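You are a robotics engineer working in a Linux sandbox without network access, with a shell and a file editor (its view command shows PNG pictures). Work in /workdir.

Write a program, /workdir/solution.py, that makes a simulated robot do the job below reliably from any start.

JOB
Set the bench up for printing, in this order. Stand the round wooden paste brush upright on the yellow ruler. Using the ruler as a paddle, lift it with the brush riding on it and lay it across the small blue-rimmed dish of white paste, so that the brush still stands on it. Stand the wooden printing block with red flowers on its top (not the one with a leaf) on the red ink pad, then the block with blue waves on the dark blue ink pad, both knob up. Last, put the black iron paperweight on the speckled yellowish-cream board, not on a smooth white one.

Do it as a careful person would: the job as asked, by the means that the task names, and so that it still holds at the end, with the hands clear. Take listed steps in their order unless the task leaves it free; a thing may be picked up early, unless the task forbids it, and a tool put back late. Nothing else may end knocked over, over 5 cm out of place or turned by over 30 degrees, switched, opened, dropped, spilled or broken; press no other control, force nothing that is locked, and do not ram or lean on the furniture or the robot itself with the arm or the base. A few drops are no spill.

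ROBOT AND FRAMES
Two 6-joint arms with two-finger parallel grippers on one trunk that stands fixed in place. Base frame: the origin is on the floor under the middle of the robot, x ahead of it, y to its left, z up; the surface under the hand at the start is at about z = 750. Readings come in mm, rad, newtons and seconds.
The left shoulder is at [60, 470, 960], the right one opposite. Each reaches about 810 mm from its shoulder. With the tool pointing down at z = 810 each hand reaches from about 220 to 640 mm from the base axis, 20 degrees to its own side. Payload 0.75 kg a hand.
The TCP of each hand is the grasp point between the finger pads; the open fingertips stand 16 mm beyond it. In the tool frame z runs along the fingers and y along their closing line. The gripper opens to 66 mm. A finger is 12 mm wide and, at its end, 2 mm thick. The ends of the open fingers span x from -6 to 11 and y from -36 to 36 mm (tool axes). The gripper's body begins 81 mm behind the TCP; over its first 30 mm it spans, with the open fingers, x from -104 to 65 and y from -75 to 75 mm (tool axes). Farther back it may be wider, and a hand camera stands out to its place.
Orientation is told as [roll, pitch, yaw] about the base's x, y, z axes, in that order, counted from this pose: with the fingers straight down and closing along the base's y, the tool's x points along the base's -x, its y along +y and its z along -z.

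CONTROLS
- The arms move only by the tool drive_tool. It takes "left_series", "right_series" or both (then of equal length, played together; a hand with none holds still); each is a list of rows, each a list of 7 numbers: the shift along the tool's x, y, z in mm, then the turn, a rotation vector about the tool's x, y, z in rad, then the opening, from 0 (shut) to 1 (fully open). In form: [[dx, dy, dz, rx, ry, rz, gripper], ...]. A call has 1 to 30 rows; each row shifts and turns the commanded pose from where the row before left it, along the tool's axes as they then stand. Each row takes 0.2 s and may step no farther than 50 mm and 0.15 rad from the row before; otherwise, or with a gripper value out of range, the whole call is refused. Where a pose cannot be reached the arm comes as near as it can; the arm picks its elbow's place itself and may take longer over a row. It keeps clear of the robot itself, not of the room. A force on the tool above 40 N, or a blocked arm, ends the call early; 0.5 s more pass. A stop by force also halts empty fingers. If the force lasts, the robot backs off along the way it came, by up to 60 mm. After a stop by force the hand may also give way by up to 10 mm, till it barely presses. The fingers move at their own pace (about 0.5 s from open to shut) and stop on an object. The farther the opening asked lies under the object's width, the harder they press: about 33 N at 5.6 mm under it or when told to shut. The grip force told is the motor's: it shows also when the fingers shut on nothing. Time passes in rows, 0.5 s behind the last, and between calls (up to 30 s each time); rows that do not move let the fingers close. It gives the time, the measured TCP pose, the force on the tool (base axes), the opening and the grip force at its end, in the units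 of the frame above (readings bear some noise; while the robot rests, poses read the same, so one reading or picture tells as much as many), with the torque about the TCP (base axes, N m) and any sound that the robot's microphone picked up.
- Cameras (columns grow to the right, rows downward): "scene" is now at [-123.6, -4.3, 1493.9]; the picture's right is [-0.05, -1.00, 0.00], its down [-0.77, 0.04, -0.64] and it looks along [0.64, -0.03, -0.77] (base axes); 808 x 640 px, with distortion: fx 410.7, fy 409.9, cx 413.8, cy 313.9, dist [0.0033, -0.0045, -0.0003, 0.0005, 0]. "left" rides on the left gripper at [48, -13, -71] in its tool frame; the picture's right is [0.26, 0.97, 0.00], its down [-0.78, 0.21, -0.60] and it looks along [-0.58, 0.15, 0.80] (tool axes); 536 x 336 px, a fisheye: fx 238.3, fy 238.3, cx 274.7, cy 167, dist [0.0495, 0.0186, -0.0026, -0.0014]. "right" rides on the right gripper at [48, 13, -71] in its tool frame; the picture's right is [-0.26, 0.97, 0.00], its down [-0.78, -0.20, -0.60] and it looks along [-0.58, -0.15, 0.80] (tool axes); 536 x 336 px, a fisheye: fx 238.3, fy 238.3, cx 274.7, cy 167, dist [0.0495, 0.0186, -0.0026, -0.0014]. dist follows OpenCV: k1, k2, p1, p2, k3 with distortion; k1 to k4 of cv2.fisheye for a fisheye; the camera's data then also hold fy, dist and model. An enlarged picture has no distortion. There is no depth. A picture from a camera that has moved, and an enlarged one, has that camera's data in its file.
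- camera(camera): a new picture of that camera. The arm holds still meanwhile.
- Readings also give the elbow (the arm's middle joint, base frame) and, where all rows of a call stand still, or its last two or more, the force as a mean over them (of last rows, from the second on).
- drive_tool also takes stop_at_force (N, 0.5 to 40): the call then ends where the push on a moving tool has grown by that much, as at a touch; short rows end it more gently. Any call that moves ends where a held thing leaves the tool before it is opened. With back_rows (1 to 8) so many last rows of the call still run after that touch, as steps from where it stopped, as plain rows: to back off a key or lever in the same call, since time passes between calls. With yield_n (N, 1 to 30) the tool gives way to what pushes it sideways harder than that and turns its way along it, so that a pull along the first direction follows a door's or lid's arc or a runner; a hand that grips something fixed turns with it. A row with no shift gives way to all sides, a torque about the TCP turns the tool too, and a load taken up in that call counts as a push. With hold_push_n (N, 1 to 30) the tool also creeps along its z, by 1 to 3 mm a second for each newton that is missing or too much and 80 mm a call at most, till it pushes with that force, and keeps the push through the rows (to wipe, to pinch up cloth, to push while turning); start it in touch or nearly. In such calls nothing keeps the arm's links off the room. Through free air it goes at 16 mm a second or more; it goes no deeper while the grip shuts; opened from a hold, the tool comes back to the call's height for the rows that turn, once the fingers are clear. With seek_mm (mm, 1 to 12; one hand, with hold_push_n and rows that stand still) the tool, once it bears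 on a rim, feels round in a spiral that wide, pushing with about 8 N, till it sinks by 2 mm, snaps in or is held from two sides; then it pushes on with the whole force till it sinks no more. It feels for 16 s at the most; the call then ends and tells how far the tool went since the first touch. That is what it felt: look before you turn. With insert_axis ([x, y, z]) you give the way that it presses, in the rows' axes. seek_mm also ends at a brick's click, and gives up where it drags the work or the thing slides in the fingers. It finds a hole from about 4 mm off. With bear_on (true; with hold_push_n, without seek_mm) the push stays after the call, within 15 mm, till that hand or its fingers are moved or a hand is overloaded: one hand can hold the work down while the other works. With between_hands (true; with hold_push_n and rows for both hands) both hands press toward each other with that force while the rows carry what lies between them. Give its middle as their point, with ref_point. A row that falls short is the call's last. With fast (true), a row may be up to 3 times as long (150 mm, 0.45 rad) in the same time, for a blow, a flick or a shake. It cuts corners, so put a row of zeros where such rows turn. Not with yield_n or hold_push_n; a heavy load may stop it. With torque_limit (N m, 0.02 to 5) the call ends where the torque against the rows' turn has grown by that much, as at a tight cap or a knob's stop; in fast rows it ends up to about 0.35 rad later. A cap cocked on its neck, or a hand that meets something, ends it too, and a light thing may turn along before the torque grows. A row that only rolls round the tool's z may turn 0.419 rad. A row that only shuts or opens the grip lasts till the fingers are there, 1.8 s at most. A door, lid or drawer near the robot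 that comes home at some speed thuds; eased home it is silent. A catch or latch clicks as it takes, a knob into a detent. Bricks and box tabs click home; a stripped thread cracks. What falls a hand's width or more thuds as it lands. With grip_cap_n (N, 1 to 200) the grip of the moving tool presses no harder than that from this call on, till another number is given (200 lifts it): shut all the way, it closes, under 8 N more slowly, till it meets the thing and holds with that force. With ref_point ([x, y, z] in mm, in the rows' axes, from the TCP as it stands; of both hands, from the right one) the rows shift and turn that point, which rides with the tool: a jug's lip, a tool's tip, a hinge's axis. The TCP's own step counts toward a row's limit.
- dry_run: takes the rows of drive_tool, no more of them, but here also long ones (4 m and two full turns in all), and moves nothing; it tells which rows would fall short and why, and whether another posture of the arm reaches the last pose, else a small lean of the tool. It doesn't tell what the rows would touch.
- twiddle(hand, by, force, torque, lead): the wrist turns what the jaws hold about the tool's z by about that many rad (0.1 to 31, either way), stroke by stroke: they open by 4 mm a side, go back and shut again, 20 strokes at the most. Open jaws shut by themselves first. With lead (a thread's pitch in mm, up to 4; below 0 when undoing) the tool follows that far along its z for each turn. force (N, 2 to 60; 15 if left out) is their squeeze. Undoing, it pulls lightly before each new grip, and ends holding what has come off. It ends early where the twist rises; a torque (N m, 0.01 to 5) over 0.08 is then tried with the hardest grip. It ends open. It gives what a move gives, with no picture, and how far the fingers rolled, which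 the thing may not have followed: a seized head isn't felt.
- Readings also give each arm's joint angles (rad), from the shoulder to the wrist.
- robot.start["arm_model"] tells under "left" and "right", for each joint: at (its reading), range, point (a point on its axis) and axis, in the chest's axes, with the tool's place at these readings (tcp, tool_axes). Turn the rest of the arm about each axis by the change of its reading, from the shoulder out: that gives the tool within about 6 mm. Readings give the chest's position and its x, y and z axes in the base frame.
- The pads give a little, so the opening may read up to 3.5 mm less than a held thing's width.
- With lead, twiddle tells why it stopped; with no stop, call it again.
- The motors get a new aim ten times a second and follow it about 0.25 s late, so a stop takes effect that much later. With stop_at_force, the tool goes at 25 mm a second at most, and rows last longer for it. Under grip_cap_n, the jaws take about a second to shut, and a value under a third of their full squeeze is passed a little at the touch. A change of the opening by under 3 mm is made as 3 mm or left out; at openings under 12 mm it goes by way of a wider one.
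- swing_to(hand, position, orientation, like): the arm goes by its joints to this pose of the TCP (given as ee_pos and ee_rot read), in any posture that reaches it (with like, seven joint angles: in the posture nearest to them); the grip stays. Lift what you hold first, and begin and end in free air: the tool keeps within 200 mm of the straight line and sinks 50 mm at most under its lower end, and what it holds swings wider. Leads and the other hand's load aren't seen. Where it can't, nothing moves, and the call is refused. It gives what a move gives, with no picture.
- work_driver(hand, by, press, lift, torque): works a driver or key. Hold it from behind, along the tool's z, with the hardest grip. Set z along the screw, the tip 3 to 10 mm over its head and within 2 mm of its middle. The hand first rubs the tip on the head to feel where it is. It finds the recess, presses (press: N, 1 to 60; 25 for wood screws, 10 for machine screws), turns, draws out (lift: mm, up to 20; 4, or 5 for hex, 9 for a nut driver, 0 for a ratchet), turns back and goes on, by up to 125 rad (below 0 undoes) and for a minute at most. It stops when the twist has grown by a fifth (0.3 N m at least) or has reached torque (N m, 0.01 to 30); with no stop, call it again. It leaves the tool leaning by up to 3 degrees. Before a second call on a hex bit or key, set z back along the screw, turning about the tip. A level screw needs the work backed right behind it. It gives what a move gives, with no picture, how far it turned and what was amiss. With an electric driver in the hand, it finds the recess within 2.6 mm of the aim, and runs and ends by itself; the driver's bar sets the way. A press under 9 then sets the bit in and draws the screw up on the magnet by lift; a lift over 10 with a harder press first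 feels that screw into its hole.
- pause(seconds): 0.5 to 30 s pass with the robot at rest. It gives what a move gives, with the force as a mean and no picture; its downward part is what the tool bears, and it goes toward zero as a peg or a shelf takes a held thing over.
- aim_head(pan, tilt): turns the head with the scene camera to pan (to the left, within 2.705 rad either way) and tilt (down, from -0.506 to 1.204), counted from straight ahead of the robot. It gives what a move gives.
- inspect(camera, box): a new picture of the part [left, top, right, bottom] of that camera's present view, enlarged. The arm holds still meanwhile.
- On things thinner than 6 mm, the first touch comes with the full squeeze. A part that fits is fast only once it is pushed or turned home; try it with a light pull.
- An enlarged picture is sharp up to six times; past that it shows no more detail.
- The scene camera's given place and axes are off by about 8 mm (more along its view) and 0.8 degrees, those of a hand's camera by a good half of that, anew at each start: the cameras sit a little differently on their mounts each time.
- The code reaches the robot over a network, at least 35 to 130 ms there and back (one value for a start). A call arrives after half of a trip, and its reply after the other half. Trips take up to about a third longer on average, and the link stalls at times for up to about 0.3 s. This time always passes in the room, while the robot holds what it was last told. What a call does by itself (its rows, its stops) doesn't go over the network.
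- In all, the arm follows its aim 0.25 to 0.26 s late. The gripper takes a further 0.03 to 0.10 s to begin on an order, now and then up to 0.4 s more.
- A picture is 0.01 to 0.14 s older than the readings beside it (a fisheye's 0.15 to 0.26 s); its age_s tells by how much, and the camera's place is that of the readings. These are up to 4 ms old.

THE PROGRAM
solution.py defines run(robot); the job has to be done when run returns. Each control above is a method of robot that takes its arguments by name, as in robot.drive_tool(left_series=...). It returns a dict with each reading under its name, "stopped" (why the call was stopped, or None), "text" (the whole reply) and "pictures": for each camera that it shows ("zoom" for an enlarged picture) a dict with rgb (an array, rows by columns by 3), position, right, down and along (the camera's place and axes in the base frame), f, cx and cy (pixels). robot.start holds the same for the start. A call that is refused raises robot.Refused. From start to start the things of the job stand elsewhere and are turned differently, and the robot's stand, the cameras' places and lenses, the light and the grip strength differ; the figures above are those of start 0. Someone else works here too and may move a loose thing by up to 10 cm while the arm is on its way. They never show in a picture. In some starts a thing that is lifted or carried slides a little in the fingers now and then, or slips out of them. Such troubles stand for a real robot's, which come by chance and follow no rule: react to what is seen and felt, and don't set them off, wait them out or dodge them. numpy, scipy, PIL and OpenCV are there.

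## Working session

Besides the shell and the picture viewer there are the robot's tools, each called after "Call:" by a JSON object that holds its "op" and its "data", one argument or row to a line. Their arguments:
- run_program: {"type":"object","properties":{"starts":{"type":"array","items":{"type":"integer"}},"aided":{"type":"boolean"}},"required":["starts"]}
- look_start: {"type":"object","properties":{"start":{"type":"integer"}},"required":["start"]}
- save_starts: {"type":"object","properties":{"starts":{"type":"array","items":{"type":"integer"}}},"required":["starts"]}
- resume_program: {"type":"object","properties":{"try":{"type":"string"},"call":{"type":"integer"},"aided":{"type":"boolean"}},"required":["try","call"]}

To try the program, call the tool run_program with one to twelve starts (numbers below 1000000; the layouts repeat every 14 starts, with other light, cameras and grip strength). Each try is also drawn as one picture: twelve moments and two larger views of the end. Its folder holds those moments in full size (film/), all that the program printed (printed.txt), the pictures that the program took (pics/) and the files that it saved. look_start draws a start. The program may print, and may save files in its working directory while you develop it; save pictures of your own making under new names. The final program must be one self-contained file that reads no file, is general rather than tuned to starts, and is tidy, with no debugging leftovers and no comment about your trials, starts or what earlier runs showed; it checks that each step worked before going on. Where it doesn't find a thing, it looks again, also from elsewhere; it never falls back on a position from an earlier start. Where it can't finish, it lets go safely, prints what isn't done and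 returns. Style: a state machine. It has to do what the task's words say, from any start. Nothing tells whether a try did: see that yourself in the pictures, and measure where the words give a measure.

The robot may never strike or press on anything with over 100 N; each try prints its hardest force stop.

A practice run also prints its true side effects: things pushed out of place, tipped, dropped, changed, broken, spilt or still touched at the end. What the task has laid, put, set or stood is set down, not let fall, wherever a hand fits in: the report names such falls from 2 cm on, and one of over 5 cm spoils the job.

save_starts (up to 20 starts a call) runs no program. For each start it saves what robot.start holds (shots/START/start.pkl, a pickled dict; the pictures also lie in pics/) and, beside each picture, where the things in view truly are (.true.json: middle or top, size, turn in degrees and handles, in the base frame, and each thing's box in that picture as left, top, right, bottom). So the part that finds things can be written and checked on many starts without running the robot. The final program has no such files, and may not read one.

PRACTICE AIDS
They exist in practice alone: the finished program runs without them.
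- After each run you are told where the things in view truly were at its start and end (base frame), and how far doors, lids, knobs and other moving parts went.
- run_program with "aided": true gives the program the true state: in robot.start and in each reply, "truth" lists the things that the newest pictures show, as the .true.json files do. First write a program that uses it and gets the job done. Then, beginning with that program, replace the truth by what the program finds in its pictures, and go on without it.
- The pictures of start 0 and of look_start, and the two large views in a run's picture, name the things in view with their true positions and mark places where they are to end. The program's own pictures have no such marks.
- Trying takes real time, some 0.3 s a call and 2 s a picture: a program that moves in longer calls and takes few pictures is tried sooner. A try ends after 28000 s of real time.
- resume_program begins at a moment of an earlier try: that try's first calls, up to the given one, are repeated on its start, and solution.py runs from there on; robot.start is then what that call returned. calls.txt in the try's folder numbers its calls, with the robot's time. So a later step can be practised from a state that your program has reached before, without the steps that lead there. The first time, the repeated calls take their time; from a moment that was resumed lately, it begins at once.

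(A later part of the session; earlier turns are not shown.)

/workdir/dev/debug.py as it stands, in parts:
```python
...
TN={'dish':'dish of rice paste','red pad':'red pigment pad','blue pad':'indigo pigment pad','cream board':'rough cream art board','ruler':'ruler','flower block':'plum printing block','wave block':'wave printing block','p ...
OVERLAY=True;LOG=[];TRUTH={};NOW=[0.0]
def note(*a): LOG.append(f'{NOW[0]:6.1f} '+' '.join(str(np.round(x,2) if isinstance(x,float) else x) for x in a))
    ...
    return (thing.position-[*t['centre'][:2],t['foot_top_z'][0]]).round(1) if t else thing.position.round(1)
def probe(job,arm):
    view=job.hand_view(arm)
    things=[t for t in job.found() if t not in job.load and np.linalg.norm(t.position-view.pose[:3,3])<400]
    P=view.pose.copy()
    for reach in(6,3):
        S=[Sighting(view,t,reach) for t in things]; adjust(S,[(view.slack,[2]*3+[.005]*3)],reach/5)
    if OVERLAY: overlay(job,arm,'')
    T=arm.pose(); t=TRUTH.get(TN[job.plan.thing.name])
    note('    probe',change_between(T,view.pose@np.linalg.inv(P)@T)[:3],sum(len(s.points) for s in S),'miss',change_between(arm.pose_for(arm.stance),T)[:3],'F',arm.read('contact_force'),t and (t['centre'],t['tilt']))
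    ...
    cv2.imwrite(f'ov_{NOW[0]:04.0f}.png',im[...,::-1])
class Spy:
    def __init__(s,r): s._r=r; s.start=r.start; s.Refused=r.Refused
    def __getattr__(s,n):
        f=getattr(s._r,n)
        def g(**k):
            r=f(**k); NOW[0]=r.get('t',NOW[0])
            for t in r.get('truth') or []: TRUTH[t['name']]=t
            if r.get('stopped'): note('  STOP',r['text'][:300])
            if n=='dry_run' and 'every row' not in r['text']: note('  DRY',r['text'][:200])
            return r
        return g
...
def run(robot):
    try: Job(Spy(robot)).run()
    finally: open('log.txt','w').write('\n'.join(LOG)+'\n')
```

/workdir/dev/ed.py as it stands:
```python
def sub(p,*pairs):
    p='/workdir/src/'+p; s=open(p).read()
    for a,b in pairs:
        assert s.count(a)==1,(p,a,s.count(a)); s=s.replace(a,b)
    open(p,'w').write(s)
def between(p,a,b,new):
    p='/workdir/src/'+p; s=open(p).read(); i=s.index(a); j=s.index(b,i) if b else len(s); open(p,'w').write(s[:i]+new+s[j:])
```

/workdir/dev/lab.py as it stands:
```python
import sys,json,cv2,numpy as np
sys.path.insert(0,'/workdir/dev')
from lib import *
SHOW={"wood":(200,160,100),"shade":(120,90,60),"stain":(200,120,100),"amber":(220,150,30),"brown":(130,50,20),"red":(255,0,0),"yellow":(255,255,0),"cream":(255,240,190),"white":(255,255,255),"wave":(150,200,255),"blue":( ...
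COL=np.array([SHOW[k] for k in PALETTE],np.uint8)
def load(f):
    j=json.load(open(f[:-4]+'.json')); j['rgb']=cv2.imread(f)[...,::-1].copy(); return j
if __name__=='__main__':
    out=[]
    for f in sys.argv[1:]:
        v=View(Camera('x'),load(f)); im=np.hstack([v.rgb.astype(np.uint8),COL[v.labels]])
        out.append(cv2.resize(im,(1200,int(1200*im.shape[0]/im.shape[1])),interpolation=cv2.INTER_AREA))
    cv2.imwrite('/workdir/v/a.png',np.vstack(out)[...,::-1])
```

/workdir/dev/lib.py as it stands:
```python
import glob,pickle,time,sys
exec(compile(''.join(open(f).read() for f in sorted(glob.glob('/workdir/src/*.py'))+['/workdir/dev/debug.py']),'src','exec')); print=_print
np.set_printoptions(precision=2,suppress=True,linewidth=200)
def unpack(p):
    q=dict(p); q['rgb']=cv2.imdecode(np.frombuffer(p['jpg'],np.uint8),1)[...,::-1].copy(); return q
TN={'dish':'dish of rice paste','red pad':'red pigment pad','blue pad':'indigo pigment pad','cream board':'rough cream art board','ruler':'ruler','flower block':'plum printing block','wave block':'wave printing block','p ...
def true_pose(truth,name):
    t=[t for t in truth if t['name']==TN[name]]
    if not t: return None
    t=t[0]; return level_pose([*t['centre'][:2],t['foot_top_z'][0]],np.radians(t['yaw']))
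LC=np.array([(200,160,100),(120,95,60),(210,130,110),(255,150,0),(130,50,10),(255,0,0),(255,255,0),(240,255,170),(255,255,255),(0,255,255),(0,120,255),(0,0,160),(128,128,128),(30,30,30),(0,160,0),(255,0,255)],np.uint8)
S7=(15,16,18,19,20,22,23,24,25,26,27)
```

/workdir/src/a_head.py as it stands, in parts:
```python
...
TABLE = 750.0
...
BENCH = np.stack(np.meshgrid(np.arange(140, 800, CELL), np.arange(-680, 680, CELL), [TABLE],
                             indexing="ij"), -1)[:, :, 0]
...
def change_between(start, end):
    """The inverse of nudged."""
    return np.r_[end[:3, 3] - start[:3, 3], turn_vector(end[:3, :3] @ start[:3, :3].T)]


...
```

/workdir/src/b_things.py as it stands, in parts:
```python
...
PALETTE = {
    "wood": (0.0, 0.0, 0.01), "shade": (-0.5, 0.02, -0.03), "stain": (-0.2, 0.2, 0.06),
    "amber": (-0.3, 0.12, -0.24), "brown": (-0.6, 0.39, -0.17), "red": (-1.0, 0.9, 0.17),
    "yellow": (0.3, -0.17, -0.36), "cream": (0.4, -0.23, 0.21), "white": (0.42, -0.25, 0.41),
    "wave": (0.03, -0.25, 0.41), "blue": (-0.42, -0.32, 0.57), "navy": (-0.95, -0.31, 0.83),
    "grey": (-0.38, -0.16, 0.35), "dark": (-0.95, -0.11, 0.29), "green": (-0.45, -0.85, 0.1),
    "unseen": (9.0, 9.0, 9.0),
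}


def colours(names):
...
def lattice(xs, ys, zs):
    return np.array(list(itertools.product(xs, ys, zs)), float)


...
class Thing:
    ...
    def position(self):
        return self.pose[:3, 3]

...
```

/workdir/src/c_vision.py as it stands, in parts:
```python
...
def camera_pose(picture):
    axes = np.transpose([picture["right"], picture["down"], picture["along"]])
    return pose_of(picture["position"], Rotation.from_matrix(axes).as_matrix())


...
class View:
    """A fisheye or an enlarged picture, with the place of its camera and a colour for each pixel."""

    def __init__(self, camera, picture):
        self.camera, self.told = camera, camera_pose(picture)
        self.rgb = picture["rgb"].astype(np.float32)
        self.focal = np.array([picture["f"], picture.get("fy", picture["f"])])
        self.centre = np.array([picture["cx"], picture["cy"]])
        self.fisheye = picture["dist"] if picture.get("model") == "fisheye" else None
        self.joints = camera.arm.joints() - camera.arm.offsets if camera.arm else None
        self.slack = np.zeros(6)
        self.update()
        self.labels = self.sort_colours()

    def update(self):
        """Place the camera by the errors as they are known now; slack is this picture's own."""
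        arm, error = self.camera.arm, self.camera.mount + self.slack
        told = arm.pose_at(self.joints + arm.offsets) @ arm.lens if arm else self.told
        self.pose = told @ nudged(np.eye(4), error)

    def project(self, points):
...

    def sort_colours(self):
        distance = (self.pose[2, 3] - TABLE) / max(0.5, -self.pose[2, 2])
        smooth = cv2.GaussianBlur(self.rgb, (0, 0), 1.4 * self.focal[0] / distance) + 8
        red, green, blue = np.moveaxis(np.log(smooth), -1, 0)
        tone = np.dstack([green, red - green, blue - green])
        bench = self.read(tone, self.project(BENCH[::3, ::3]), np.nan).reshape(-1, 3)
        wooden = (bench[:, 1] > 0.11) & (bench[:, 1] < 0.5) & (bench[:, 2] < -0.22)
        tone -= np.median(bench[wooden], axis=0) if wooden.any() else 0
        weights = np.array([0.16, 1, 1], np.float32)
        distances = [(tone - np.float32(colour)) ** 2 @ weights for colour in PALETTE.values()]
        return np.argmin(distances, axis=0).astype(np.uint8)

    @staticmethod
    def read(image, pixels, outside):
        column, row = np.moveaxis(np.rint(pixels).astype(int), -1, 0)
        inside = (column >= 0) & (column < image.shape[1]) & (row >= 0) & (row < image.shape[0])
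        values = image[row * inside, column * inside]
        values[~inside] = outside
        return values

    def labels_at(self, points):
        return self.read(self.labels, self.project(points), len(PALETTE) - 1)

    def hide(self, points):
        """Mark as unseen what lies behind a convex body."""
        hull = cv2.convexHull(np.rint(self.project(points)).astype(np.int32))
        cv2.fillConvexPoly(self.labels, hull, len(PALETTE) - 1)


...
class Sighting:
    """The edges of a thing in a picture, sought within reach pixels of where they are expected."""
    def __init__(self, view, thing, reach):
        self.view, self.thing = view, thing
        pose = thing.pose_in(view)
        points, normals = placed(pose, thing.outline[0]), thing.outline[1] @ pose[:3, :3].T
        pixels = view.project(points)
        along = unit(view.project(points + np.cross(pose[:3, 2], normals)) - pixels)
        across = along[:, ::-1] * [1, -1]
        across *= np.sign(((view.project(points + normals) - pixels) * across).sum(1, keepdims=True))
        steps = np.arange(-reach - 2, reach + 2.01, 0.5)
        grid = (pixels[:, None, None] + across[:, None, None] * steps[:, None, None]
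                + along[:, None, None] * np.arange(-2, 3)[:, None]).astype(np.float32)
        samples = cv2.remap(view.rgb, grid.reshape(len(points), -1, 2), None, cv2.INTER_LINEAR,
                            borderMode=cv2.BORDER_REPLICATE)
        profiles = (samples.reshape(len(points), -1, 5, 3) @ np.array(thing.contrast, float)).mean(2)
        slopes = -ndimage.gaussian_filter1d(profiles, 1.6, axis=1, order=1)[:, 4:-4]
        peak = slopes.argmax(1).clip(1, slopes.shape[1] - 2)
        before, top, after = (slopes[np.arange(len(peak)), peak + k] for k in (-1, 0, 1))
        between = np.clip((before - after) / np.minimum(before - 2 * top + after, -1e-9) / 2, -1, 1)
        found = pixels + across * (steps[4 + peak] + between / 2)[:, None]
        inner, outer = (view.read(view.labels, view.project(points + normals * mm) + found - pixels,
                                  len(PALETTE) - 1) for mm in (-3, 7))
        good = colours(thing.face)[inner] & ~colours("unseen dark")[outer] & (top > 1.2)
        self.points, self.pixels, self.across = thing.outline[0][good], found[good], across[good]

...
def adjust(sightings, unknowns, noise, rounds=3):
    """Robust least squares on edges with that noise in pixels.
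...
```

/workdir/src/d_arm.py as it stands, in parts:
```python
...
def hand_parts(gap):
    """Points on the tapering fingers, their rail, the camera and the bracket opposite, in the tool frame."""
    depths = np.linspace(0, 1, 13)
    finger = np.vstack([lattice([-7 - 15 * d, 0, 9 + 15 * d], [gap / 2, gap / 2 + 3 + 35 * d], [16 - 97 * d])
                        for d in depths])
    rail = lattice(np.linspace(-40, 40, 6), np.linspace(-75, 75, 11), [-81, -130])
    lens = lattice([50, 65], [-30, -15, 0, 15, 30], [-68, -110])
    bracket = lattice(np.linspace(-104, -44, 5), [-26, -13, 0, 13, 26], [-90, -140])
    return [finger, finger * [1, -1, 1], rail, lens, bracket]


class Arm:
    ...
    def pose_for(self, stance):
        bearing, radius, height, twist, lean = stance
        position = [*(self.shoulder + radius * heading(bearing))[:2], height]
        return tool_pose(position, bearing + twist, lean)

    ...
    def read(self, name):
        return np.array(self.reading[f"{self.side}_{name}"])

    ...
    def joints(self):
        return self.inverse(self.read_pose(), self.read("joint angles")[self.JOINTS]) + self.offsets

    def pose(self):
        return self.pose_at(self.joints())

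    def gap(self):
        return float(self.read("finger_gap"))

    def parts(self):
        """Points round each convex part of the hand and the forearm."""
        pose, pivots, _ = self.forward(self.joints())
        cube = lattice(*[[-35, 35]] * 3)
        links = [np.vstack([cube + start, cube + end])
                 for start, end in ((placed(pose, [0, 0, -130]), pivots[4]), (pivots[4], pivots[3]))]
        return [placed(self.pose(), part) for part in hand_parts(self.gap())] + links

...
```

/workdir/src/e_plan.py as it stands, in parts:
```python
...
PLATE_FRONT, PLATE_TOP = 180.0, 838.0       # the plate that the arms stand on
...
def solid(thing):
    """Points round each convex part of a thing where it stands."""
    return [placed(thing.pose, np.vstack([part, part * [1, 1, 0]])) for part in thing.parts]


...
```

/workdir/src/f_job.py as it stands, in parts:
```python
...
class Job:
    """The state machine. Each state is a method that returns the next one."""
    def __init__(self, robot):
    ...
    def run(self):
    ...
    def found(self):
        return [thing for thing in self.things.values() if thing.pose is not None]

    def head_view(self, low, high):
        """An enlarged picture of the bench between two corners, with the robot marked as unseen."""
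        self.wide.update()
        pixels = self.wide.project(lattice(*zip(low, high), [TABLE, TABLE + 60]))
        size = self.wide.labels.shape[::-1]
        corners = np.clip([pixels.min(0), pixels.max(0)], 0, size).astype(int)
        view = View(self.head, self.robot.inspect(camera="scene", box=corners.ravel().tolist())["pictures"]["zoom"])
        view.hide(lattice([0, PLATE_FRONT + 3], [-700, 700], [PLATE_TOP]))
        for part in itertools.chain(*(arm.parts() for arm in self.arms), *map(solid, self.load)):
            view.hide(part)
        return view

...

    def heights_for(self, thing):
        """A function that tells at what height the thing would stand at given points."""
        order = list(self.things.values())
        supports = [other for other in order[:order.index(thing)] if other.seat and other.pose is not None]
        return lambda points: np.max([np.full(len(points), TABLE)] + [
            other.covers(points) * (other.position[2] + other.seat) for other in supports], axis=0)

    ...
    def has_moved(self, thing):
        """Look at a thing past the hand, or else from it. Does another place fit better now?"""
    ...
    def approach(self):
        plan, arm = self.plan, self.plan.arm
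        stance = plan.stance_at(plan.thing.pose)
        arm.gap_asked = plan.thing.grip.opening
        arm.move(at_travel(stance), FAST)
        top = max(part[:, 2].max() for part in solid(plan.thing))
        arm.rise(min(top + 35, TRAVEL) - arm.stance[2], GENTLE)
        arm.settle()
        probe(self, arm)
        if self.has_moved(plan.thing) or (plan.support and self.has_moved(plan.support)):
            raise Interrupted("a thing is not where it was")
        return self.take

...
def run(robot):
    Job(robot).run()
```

View /workdir/v/a.png

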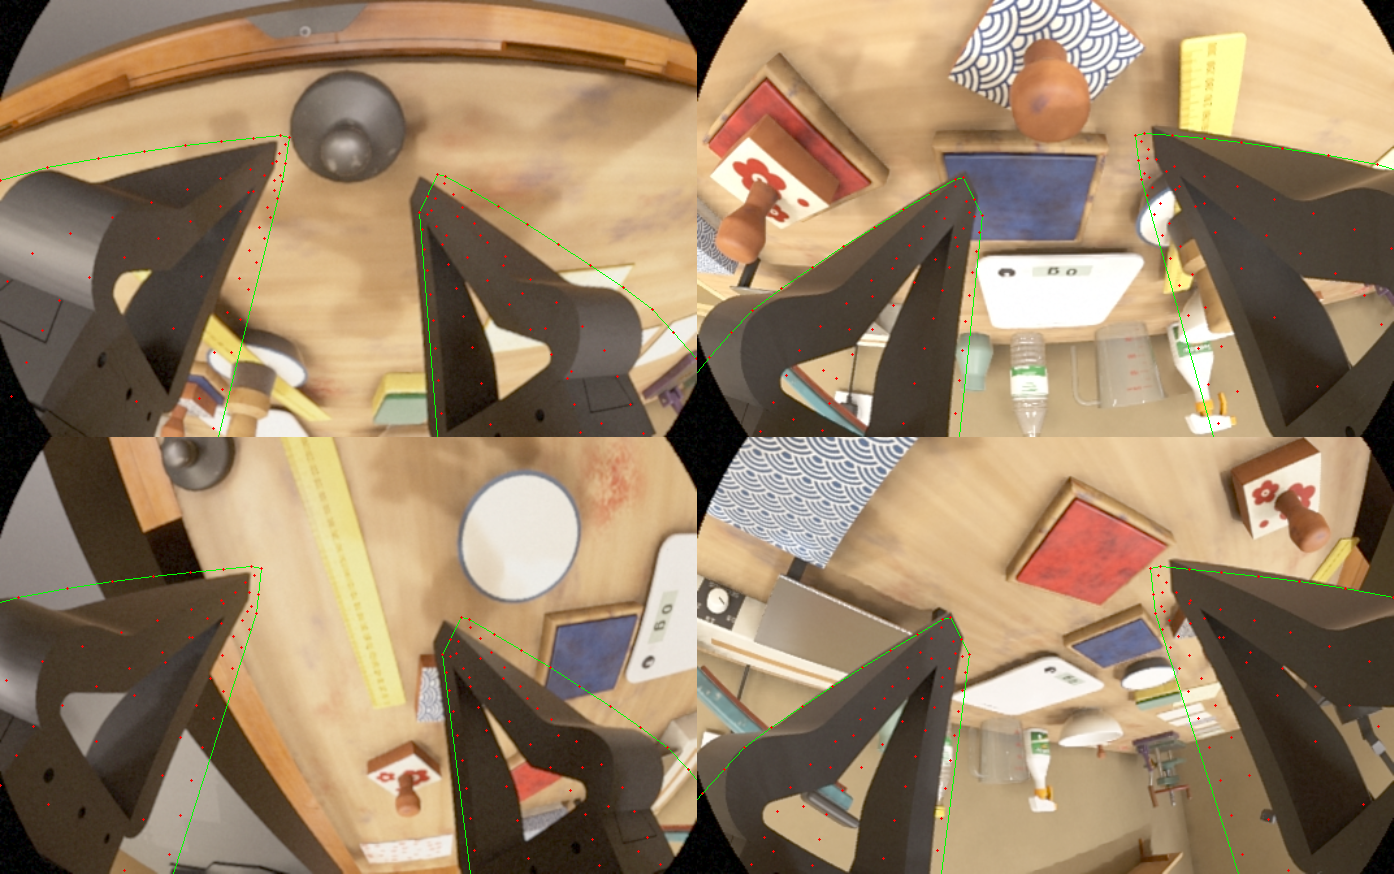

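```bash
cd /workdir/dev; cat > /tmp/e.py <<'E'
from ed import *
sub('d_arm.py',("[gap / 2, gap / 2 + 3 + 35 * d]","[gap / 2, gap / 2 + 3 + min(42, 75 * d)]"))
sub('b_things.py',('''    "unseen": (9.0, 9.0, 9.0),
}
''','''    "unseen": (9.0, 9.0, 9.0),
}
UNSEEN = len(PALETTE) - 1
'''))
between('c_vision.py','    def __init__(self, camera, picture):','    def update(self):','''    def __init__(self, camera, picture, hidden=()):
        self.camera, self.told = camera, camera_pose(picture)
        self.rgb = picture["rgb"].astype(np.float32)
        self.focal = np.array([picture["f"], picture.get("fy", picture["f"])])
        self.centre = np.array([picture["cx"], picture["cy"]])
        self.fisheye = picture["dist"] if picture.get("model") == "fisheye" else None
        self.joints = camera.arm.joints() - camera.arm.offsets if camera.arm else None
        self.slack = np.zeros(6)
        self.update()
        self.labels = np.zeros(self.rgb.shape[:2], np.uint8)
        for part in hidden:
            self.hide(part)
        self.sort_colours()

''')
between('c_vision.py','    def sort_colours(self):','    @staticmethod','''    def sort_colours(self):
        """Label each pixel that is not hidden with the nearest colour, the wood being the reference."""
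        distance = (self.pose[2, 3] - TABLE) / max(0.5, -self.pose[2, 2])
        smooth = cv2.GaussianBlur(self.rgb, (0, 0), 1.4 * self.focal[0] / distance)
        seen = (self.labels != UNSEEN) & (smooth.max(2) > 6)
        red, green, blue = np.moveaxis(np.log(smooth + 8), -1, 0)
        tone = np.dstack([green, red - green, blue - green])
        pixels = np.unique(np.rint(self.project(BENCH[::2, ::2]) / 8).reshape(-1, 2), axis=0) * 8
        bench = self.read(tone, pixels, 0)[self.read(seen, pixels, False)]
        wood = bench[(bench[:, 1] > 0.11) & (bench[:, 1] < 0.5) & (bench[:, 2] < -0.22)]
        if len(wood):
            tone -= np.median(wood[wood[:, 0] > np.percentile(wood[:, 0], 90) - 0.8], axis=0)
        weights = np.array([0.16, 1, 1], np.float32)
        distances = [(tone - np.float32(colour)) ** 2 @ weights for colour in PALETTE.values()]
        self.labels[seen] = np.argmin(distances, axis=0)[seen]
        self.labels[~seen] = UNSEEN

''')
sub('c_vision.py',("self.project(points), len(PALETTE) - 1)","self.project(points), UNSEEN)"),
 ("cv2.fillConvexPoly(self.labels, hull, len(PALETTE) - 1)","cv2.fillConvexPoly(self.labels, hull, UNSEEN)"),
 ('''        inner, outer = (view.read(view.labels, view.project(points + normals * mm) + found - pixels,
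                                  len(PALETTE) - 1) for mm in (-3, 7))''','''        inner, outer = (view.read(view.labels, view.project(points + normals * mm) + found - pixels, UNSEEN)
                        for mm in (-3, 7))'''))
between('f_job.py','        view = View(self.head, self.robot.inspect','    def heights_for','''        picture = self.robot.inspect(camera="scene", box=corners.ravel().tolist())["pictures"]["zoom"]
        plate = lattice([0, PLATE_FRONT + 3], [-700, 700], [PLATE_TOP])
        return View(self.head, picture, [plate, *self.arms[0].parts(), *self.arms[1].parts(), *self.carried()])

    def hand_view(self, arm):
        arm.reading = self.robot.pause(seconds=0.5)
        picture = self.robot.camera(camera=arm.side)["pictures"][arm.side]
        return View(self.eyes[arm.side], picture, arm.parts()[:2] + self.carried())

    def carried(self):
        return [part for thing in self.load for part in solid(thing)]

''')
E
PYTHONPATH=. python /tmp/e.py
python - <<'E'
import re
s=open('/workdir/dev/debug.py').read()
i=s.index('def probe'); j=s.index('class Spy')
s=s[:i]+'''REC=[]
def pack(v):
    return dict(jpg=cv2.imencode('.jpg',v.rgb.astype(np.uint8)[...,::-1],[1,96])[1].tobytes(),pose=v.pose.copy(),focal=v.focal,centre=v.centre,fisheye=v.fisheye,bloom=v.camera.bloom.copy())
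def probe(job,arm,tag=''):
    view=job.hand_view(arm); plan=job.plan
    if RECORD and tag:
        heads={t.name:pack(job.head_view(t.position[:2]-170,t.position[:2]+170)) for t in ([plan.thing] if tag=='approach' else [])+([plan.support] if plan.support else [])}
        REC.append(dict(t=NOW[0],tag=tag,hand=pack(view),heads=heads,side=arm.side,tool=arm.pose(),gap=arm.gap(),parts={a.side:a.parts() for a in job.arms},poses={t.name:t.pose for t in job.found()},load=[t.name for t in job.load],thing=plan.thing.name,truth=dict(TRUTH)))
    things=[t for t in job.found() if t not in job.load and np.linalg.norm(t.position-view.pose[:3,3])<400]
    P=view.pose.copy()
    for reach in(6,3):
        S=[Sighting(view,t,reach) for t in things]; adjust(S,[(view.slack,[2]*3+[.005]*3)],reach/5)
    T=arm.pose(); t=TRUTH.get(TN[job.plan.thing.name])
    note('    probe',change_between(T,view.pose@np.linalg.inv(P)@T)[:3],sum(len(s.points) for s in S),'miss',change_between(arm.pose_for(arm.stance),T)[:3],'F',arm.read('contact_force'),t and (t['centre'],t['tilt']))
'''+s[j:]
s=s.replace('OVERLAY=True;','RECORD=True;').replace('''    finally: open('log.txt','w').write('\\n'.join(LOG)+'\\n')''','''    finally:
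        open('log.txt','w').write('\\n'.join(LOG)+'\\n')
        if REC: pickle.dump(REC,open('rec.pkl','wb'))''')
s=s.replace("for t in r.get('truth') or []: TRUTH[t['name']]=t","""for t in r.get('truth') or []:
                o=TRUTH.get(t['name']); TRUTH[t['name']]=t
                if o and np.linalg.norm(np.subtract(o['centre'],t['centre']))>4 and t['name'] not in s.held(): note('  TRUEMOVE',t['name'],o['centre'],o['yaw'],'->',t['centre'],t['yaw'],t['tilt'])""")
s=s.replace("    def __getattr__(s,n):","    def held(s): return [TN[t.name] for t in s.job.load]+([TN[s.job.plan.thing.name]] if s.job.plan and s.job.plan.arm.gap_asked==0 else []) if s.job else []\n    def __getattr__(s,n):")
s=s.replace("s.Refused=r.Refused","s.Refused=r.Refused; s.job=None").replace("    try: Job(Spy(robot)).run()","    spy=Spy(robot); spy.job=Job(spy)\n    try: spy.job.run()")
open('/workdir/dev/debug.py','w').write(s)
E
cat > /tmp/e.py <<'E'
from ed import *
sub('f_job.py',('''        probe(self, arm)
        if self.has_moved(plan.thing)''','''        probe(self, arm, "approach")
        if self.has_moved(plan.thing)'''),('''        probe(self, arm)
        if plan.support and self''','''        probe(self, arm, "set_down")
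        if plan.support and self'''))
E
PYTHONPATH=. python /tmp/e.py; ./build.sh; cat off.py | head -70; cd ..; python dev/lab.py runs/010_start15/pics/376_left.png runs/010_start16/pics/388_right.png
```

```text
1338 solution.py
from lib import *
class Fake:
    class Refused(Exception): pass
    def dry_run(s,**k): return {'text':'ok'}
def job_for(s):
    log=pickle.load(open(f'/workdir/runs/007_start{s}/log.pkl','rb')); r=Fake(); r.start=dict(log['start'],pictures=log['pics'])
    J=Job(r); cal=pickle.load(open('/workdir/dev/cal007.pkl','rb'))[s]; R=camera_pose(log['tiles'][0])[:3,:3]; J.head.mount[:]=np.r_[cal[:3]@R,cal[3:]@R]
    J.tiles=[View(J.head,unpack(t)) for t in log['tiles']]
    for a in J.arms: a.stance=a.rest; a.aim=a.joints_for(a.rest,a.zero); a.joints=lambda a=a:a.aim
    for v in J.tiles:
        v.hide(lattice([0, PLATE_FRONT + 3], [-700, 700], [PLATE_TOP]))
        for a in J.arms:
            for p in a.parts(): v.hide(p)
    TRUTH.update({t['name']:t for t in log['truth']})
    return J,log
def draw(J,clutter,plan=None):
    H=Ground(clutter,J.found()).heights[...,0]; im=cv2.applyColorMap(np.clip((H-TABLE)*2.5,0,255).astype(np.uint8),cv2.COLORMAP_VIRIDIS); im=cv2.resize(im,None,fx=2,fy=2,interpolation=0)
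    if plan:
        for a,b in zip(plan.route,plan.route[1:]):
            for st in np.linspace(a,b,5):
                P=plan.arm.pose_for(st); cv2.polylines(im,[cv2.convexHull(cells(placed(P@np.linalg.inv(plan.grip),plan.thing.parts[0]))[:,::-1]*2)],True,(255,255,255)); cv2.circle(im,tuple((cells(P[:3,3])[::-1]*2).tolist()),2,(0,0,255),-1)
    return np.ascontiguousarray(im[::-1,::-1][:,60:-60])
if __name__=='__main__':
  ims=[]
  for s in S7:
    J,log=job_for(s); LOG.clear()
    for t in J.things.values():
        if 'find' in sys.argv: J.locate(t,J.tiles)
        else: t.pose=true_pose(log['truth'],t.name)
    if 'find' in sys.argv: print(s,[l.split('locate')[1].split('[')[0][-10:] for l in LOG],max(np.abs(error_of(t)).max() for t in J.found()),len(J.found())); continue
    clutter=clutter_in(J.tiles,J.found()); t0=time.time(); out=[]
    for _ in range(7):
        st=next((st for st in STEPS if not J.holds(st)),None)
        if st is None: break
        t,u=J.things[st.thing],J.things[st.support]; d=Planner(J.arms,J.found(),clutter,t,u); plan=d.best(goals_on(t,u)) or Planner(J.arms,J.found(),clutter,t,None).best(d.stopovers())
        if st.thing=='ruler' and s in(15,16): ims.append(draw(J,clutter,plan)); cv2.putText(ims[-1],str(s),(3,14),0,.5,(0,255,0),1)
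        if plan is None: out.append('NONE'); break
        w=LOG[-1].split(); a,b=plan.stance_at(t.pose),plan.stance_at(plan.goal)
        out.append(f"{w[2][0]} c{w[3]} l{a[4]:.2f} h{w[w.index('lift')+1]} s{max(int(w[-4]),int(w[-3]))}"+(f" d{w[-1]} tw{a[3]:.1f},{b[3]:.1f}" if st.thing=='ruler' else ''))
        M=plan.goal@np.linalg.inv(t.pose)
        for o in [o for o in J.found() if o is t or stands_on(o,t)]: o.pose=M@o.pose
    print(s,round(time.time()-t0),' | '.join(out))
  if ims:
    cv2.imwrite('/workdir/v/a.png',np.hstack(ims))
```

View /workdir/v/a.png

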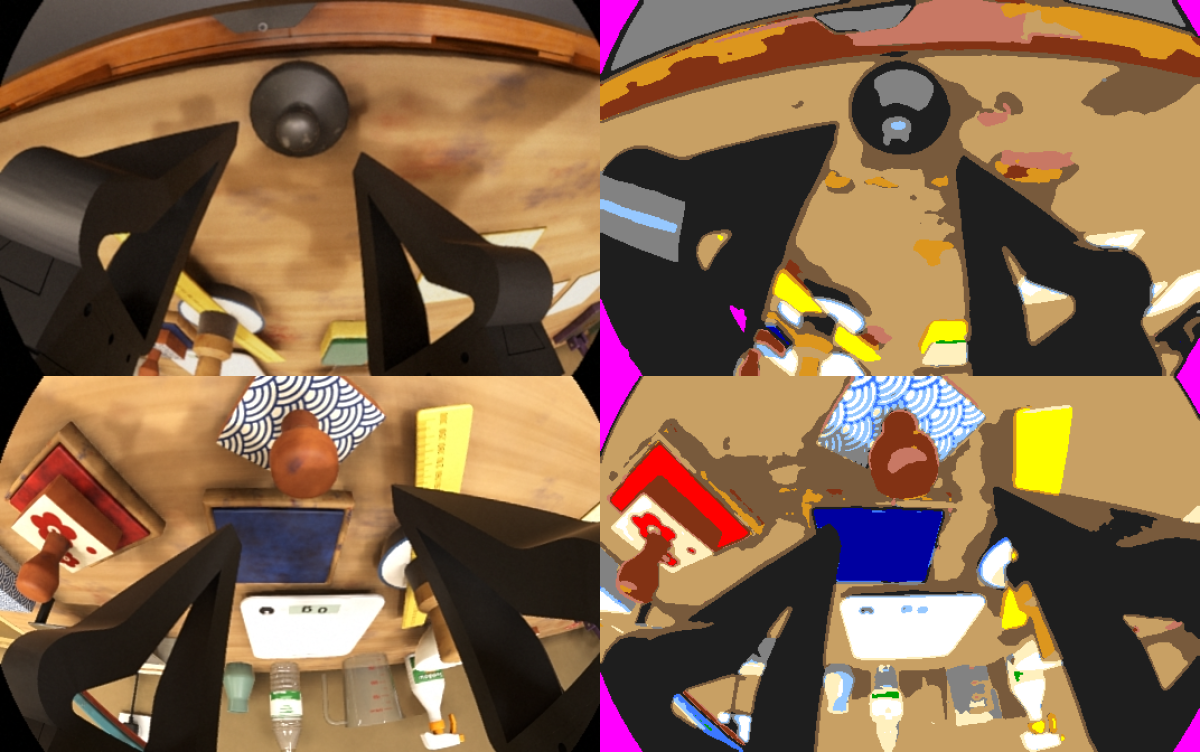

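```bash
cd /workdir/dev; python off.py find; python off.py
```

```text
15 ['h 1.0 1.0 ', 'd 1.0 1.0 ', ' 1.0 0.81 ', 'd 1.0 1.0 ', 'r 1.0 1.0 ', ' 0.9 0.83 ', '0.93 0.86 ', ' 0.86 0.5 ', 'h 1.0 1.0 '] 1.3 9
16 [' 1.0 0.89 ', 'd 1.0 1.0 ', ' 1.0 0.92 ', 'd 1.0 1.0 ', '0.94 0.78 ', '0.87 0.81 ', '0.89 0.78 ', ' 0.98 1.0 ', 'h 1.0 1.0 '] 0.6 9
18 ['h 1.0 1.0 ', 'd 1.0 1.0 ', '0.98 0.53 ', ' 0.93 1.0 ', '0.96 0.87 ', '0.91 0.86 ', '0.92 0.86 ', '0.98 0.92 ', 'h 1.0 1.0 '] 0.6 9
19 [' 1.0 0.97 ', 'd 1.0 1.0 ', ' 1.0 0.75 ', 'd 1.0 1.0 ', ' 1.0 0.99 ', '0.85 0.83 ', '0.92 0.86 ', ' 0.98 1.0 ', ' 1.0 0.96 '] 0.9 9
20 [' 1.0 0.92 ', 'd 1.0 1.0 ', ' 1.0 0.69 ', 'd 1.0 1.0 ', 'r 1.0 1.0 ', ' 0.9 0.89 ', '0.95 0.89 ', ' 0.97 1.0 ', 'h 1.0 1.0 '] 0.8 9
22 ['h 1.0 1.0 ', 'd 1.0 1.0 ', ' 1.0 0.75 ', '0.98 0.95 ', 'r 1.0 1.0 ', '0.84 0.89 ', '0.92 0.86 ', ' 0.98 1.0 ', 'h 1.0 1.0 '] 0.6 9
23 ['h 1.0 1.0 ', 'd 1.0 1.0 ', '0.98 0.53 ', '0.83 0.92 ', ' 1.0 0.72 ', ' 0.9 0.81 ', ' 0.9 0.89 ', '0.97 0.96 ', ' 1.0 0.92 '] 0.7 9
24 ['h 1.0 1.0 ', 'd 1.0 1.0 ', ' 1.0 0.89 ', 'd 1.0 1.0 ', 'r 1.0 1.0 ', ' 0.9 0.89 ', '0.92 0.81 ', '0.91 0.58 ', 'h 1.0 1.0 '] 1.2 9
25 ['h 1.0 1.0 ', 'd 1.0 1.0 ', ' 1.0 0.69 ', '0.96 0.92 ', 'r 1.0 1.0 ', '0.86 0.89 ', '0.91 0.56 ', ' 0.97 1.0 ', ' 1.0 0.96 '] 0.6 9
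26 ['h 1.0 1.0 ', 'd 1.0 1.0 ', '0.98 0.64 ', 'd 1.0 1.0 ', 'r 1.0 1.0 ', '0.91 0.89 ', '0.91 0.83 ', ' 0.97 1.0 ', ' 1.0 0.96 '] 0.9 9
27 ['h 1.0 1.0 ', 'd 1.0 1.0 ', ' 1.0 0.67 ', '0.96 0.92 ', ' 0.9 0.63 ', '0.89 0.78 ', '0.91 0.89 ', ' 0.97 1.0 ', ' 1.0 0.96 '] 0.6 9
15 2 l c1.3 l0.15 h15 s496 | l c10.5 l0.00 h50 s548 d142.0 tw-0.6,1.3 | r c2.2 l0.00 h30 s486 | r c3.1 l0.60 h30 s489 | l c1.5 l0.00 h14 s395
16 5 l c1.5 l0.30 h15 s494 | l c7.9 l0.00 h12 s502 d-95.0 tw-1.0,-0.5 | r c9.9 l0.00 h36 s534 d142.0 tw0.8,-0.7 | r c2.3 l0.00 h30 s443 | r c2.9 l0.30 h30 s502 | l c1.0 l0.00 h14 s477
18 4 r c4.5 l0.75 h15 s529 | r c6.5 l0.00 h34 s448 d-142.0 tw1.2,-0.3 | r c3.0 l0.30 h30 s505 | r c3.2 l0.60 h30 s504 | l c1.8 l0.45 h14 s500
19 2 r c1.8 l0.45 h15 s491 | r c4.2 l0.00 h34 s501 d-110.0 tw0.8,-0.4 | r c2.2 l0.00 h30 s391 | r c2.4 l0.15 h30 s494 | l c1.5 l0.15 h14 s486
20 2 r c1.2 l0.00 h15 s506 | r c4.5 l0.00 h52 s518 d-95.0 tw0.6,-0.3 | r c2.2 l0.00 h30 s477 | r c2.7 l0.30 h30 s491 | l c1.3 l0.15 h14 s501
22 3 l c2.6 l0.60 h15 s513 | r c4.4 l0.00 h34 s481 d-95.0 tw0.5,-0.6 | r c2.3 l0.00 h30 s377 | r c2.5 l0.30 h30 s491 | l c1.6 l0.30 h14 s499
23 1 l c2.3 l0.30 h15 s485 | r c5.0 l0.00 h36 s488 d125.0 tw0.8,-0.5 | r c2.2 l0.00 h30 s488 | r c3.3 l0.60 h30 s496 | l c1.3 l0.00 h14 s508
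24 2 l c2.5 l0.45 h15 s497 | l c4.3 l0.00 h36 s520 d-95.0 tw-0.5,0.1 | r c2.4 l0.00 h30 s448 | r c2.4 l0.15 h30 s489 | l c1.2 l0.00 h14 s486
25 1 l c2.3 l0.60 h15 s499 | r c4.1 l0.00 h34 s510 d-95.0 tw0.8,-0.7 | r c3.1 l0.00 h30 s482 | r c2.5 l0.30 h30 s491 | l c1.3 l0.15 h14 s491
26 3 l c3.1 l0.60 h15 s514 | r c6.7 l0.00 h50 s499 d95.0 tw0.4,2.5 | r c2.4 l0.00 h30 s434 | r c2.9 l0.45 h30 s492 | l c1.7 l0.30 h14 s493
27 3 l c3.0 l0.30 h34 s499 | l c3.0 l0.00 h36 s476 d-95.0 tw-0.9,-1.1 | r c2.6 l0.00 h30 s506 | r c2.9 l0.45 h30 s490 | l c2.3 l0.15 h14 s481
```

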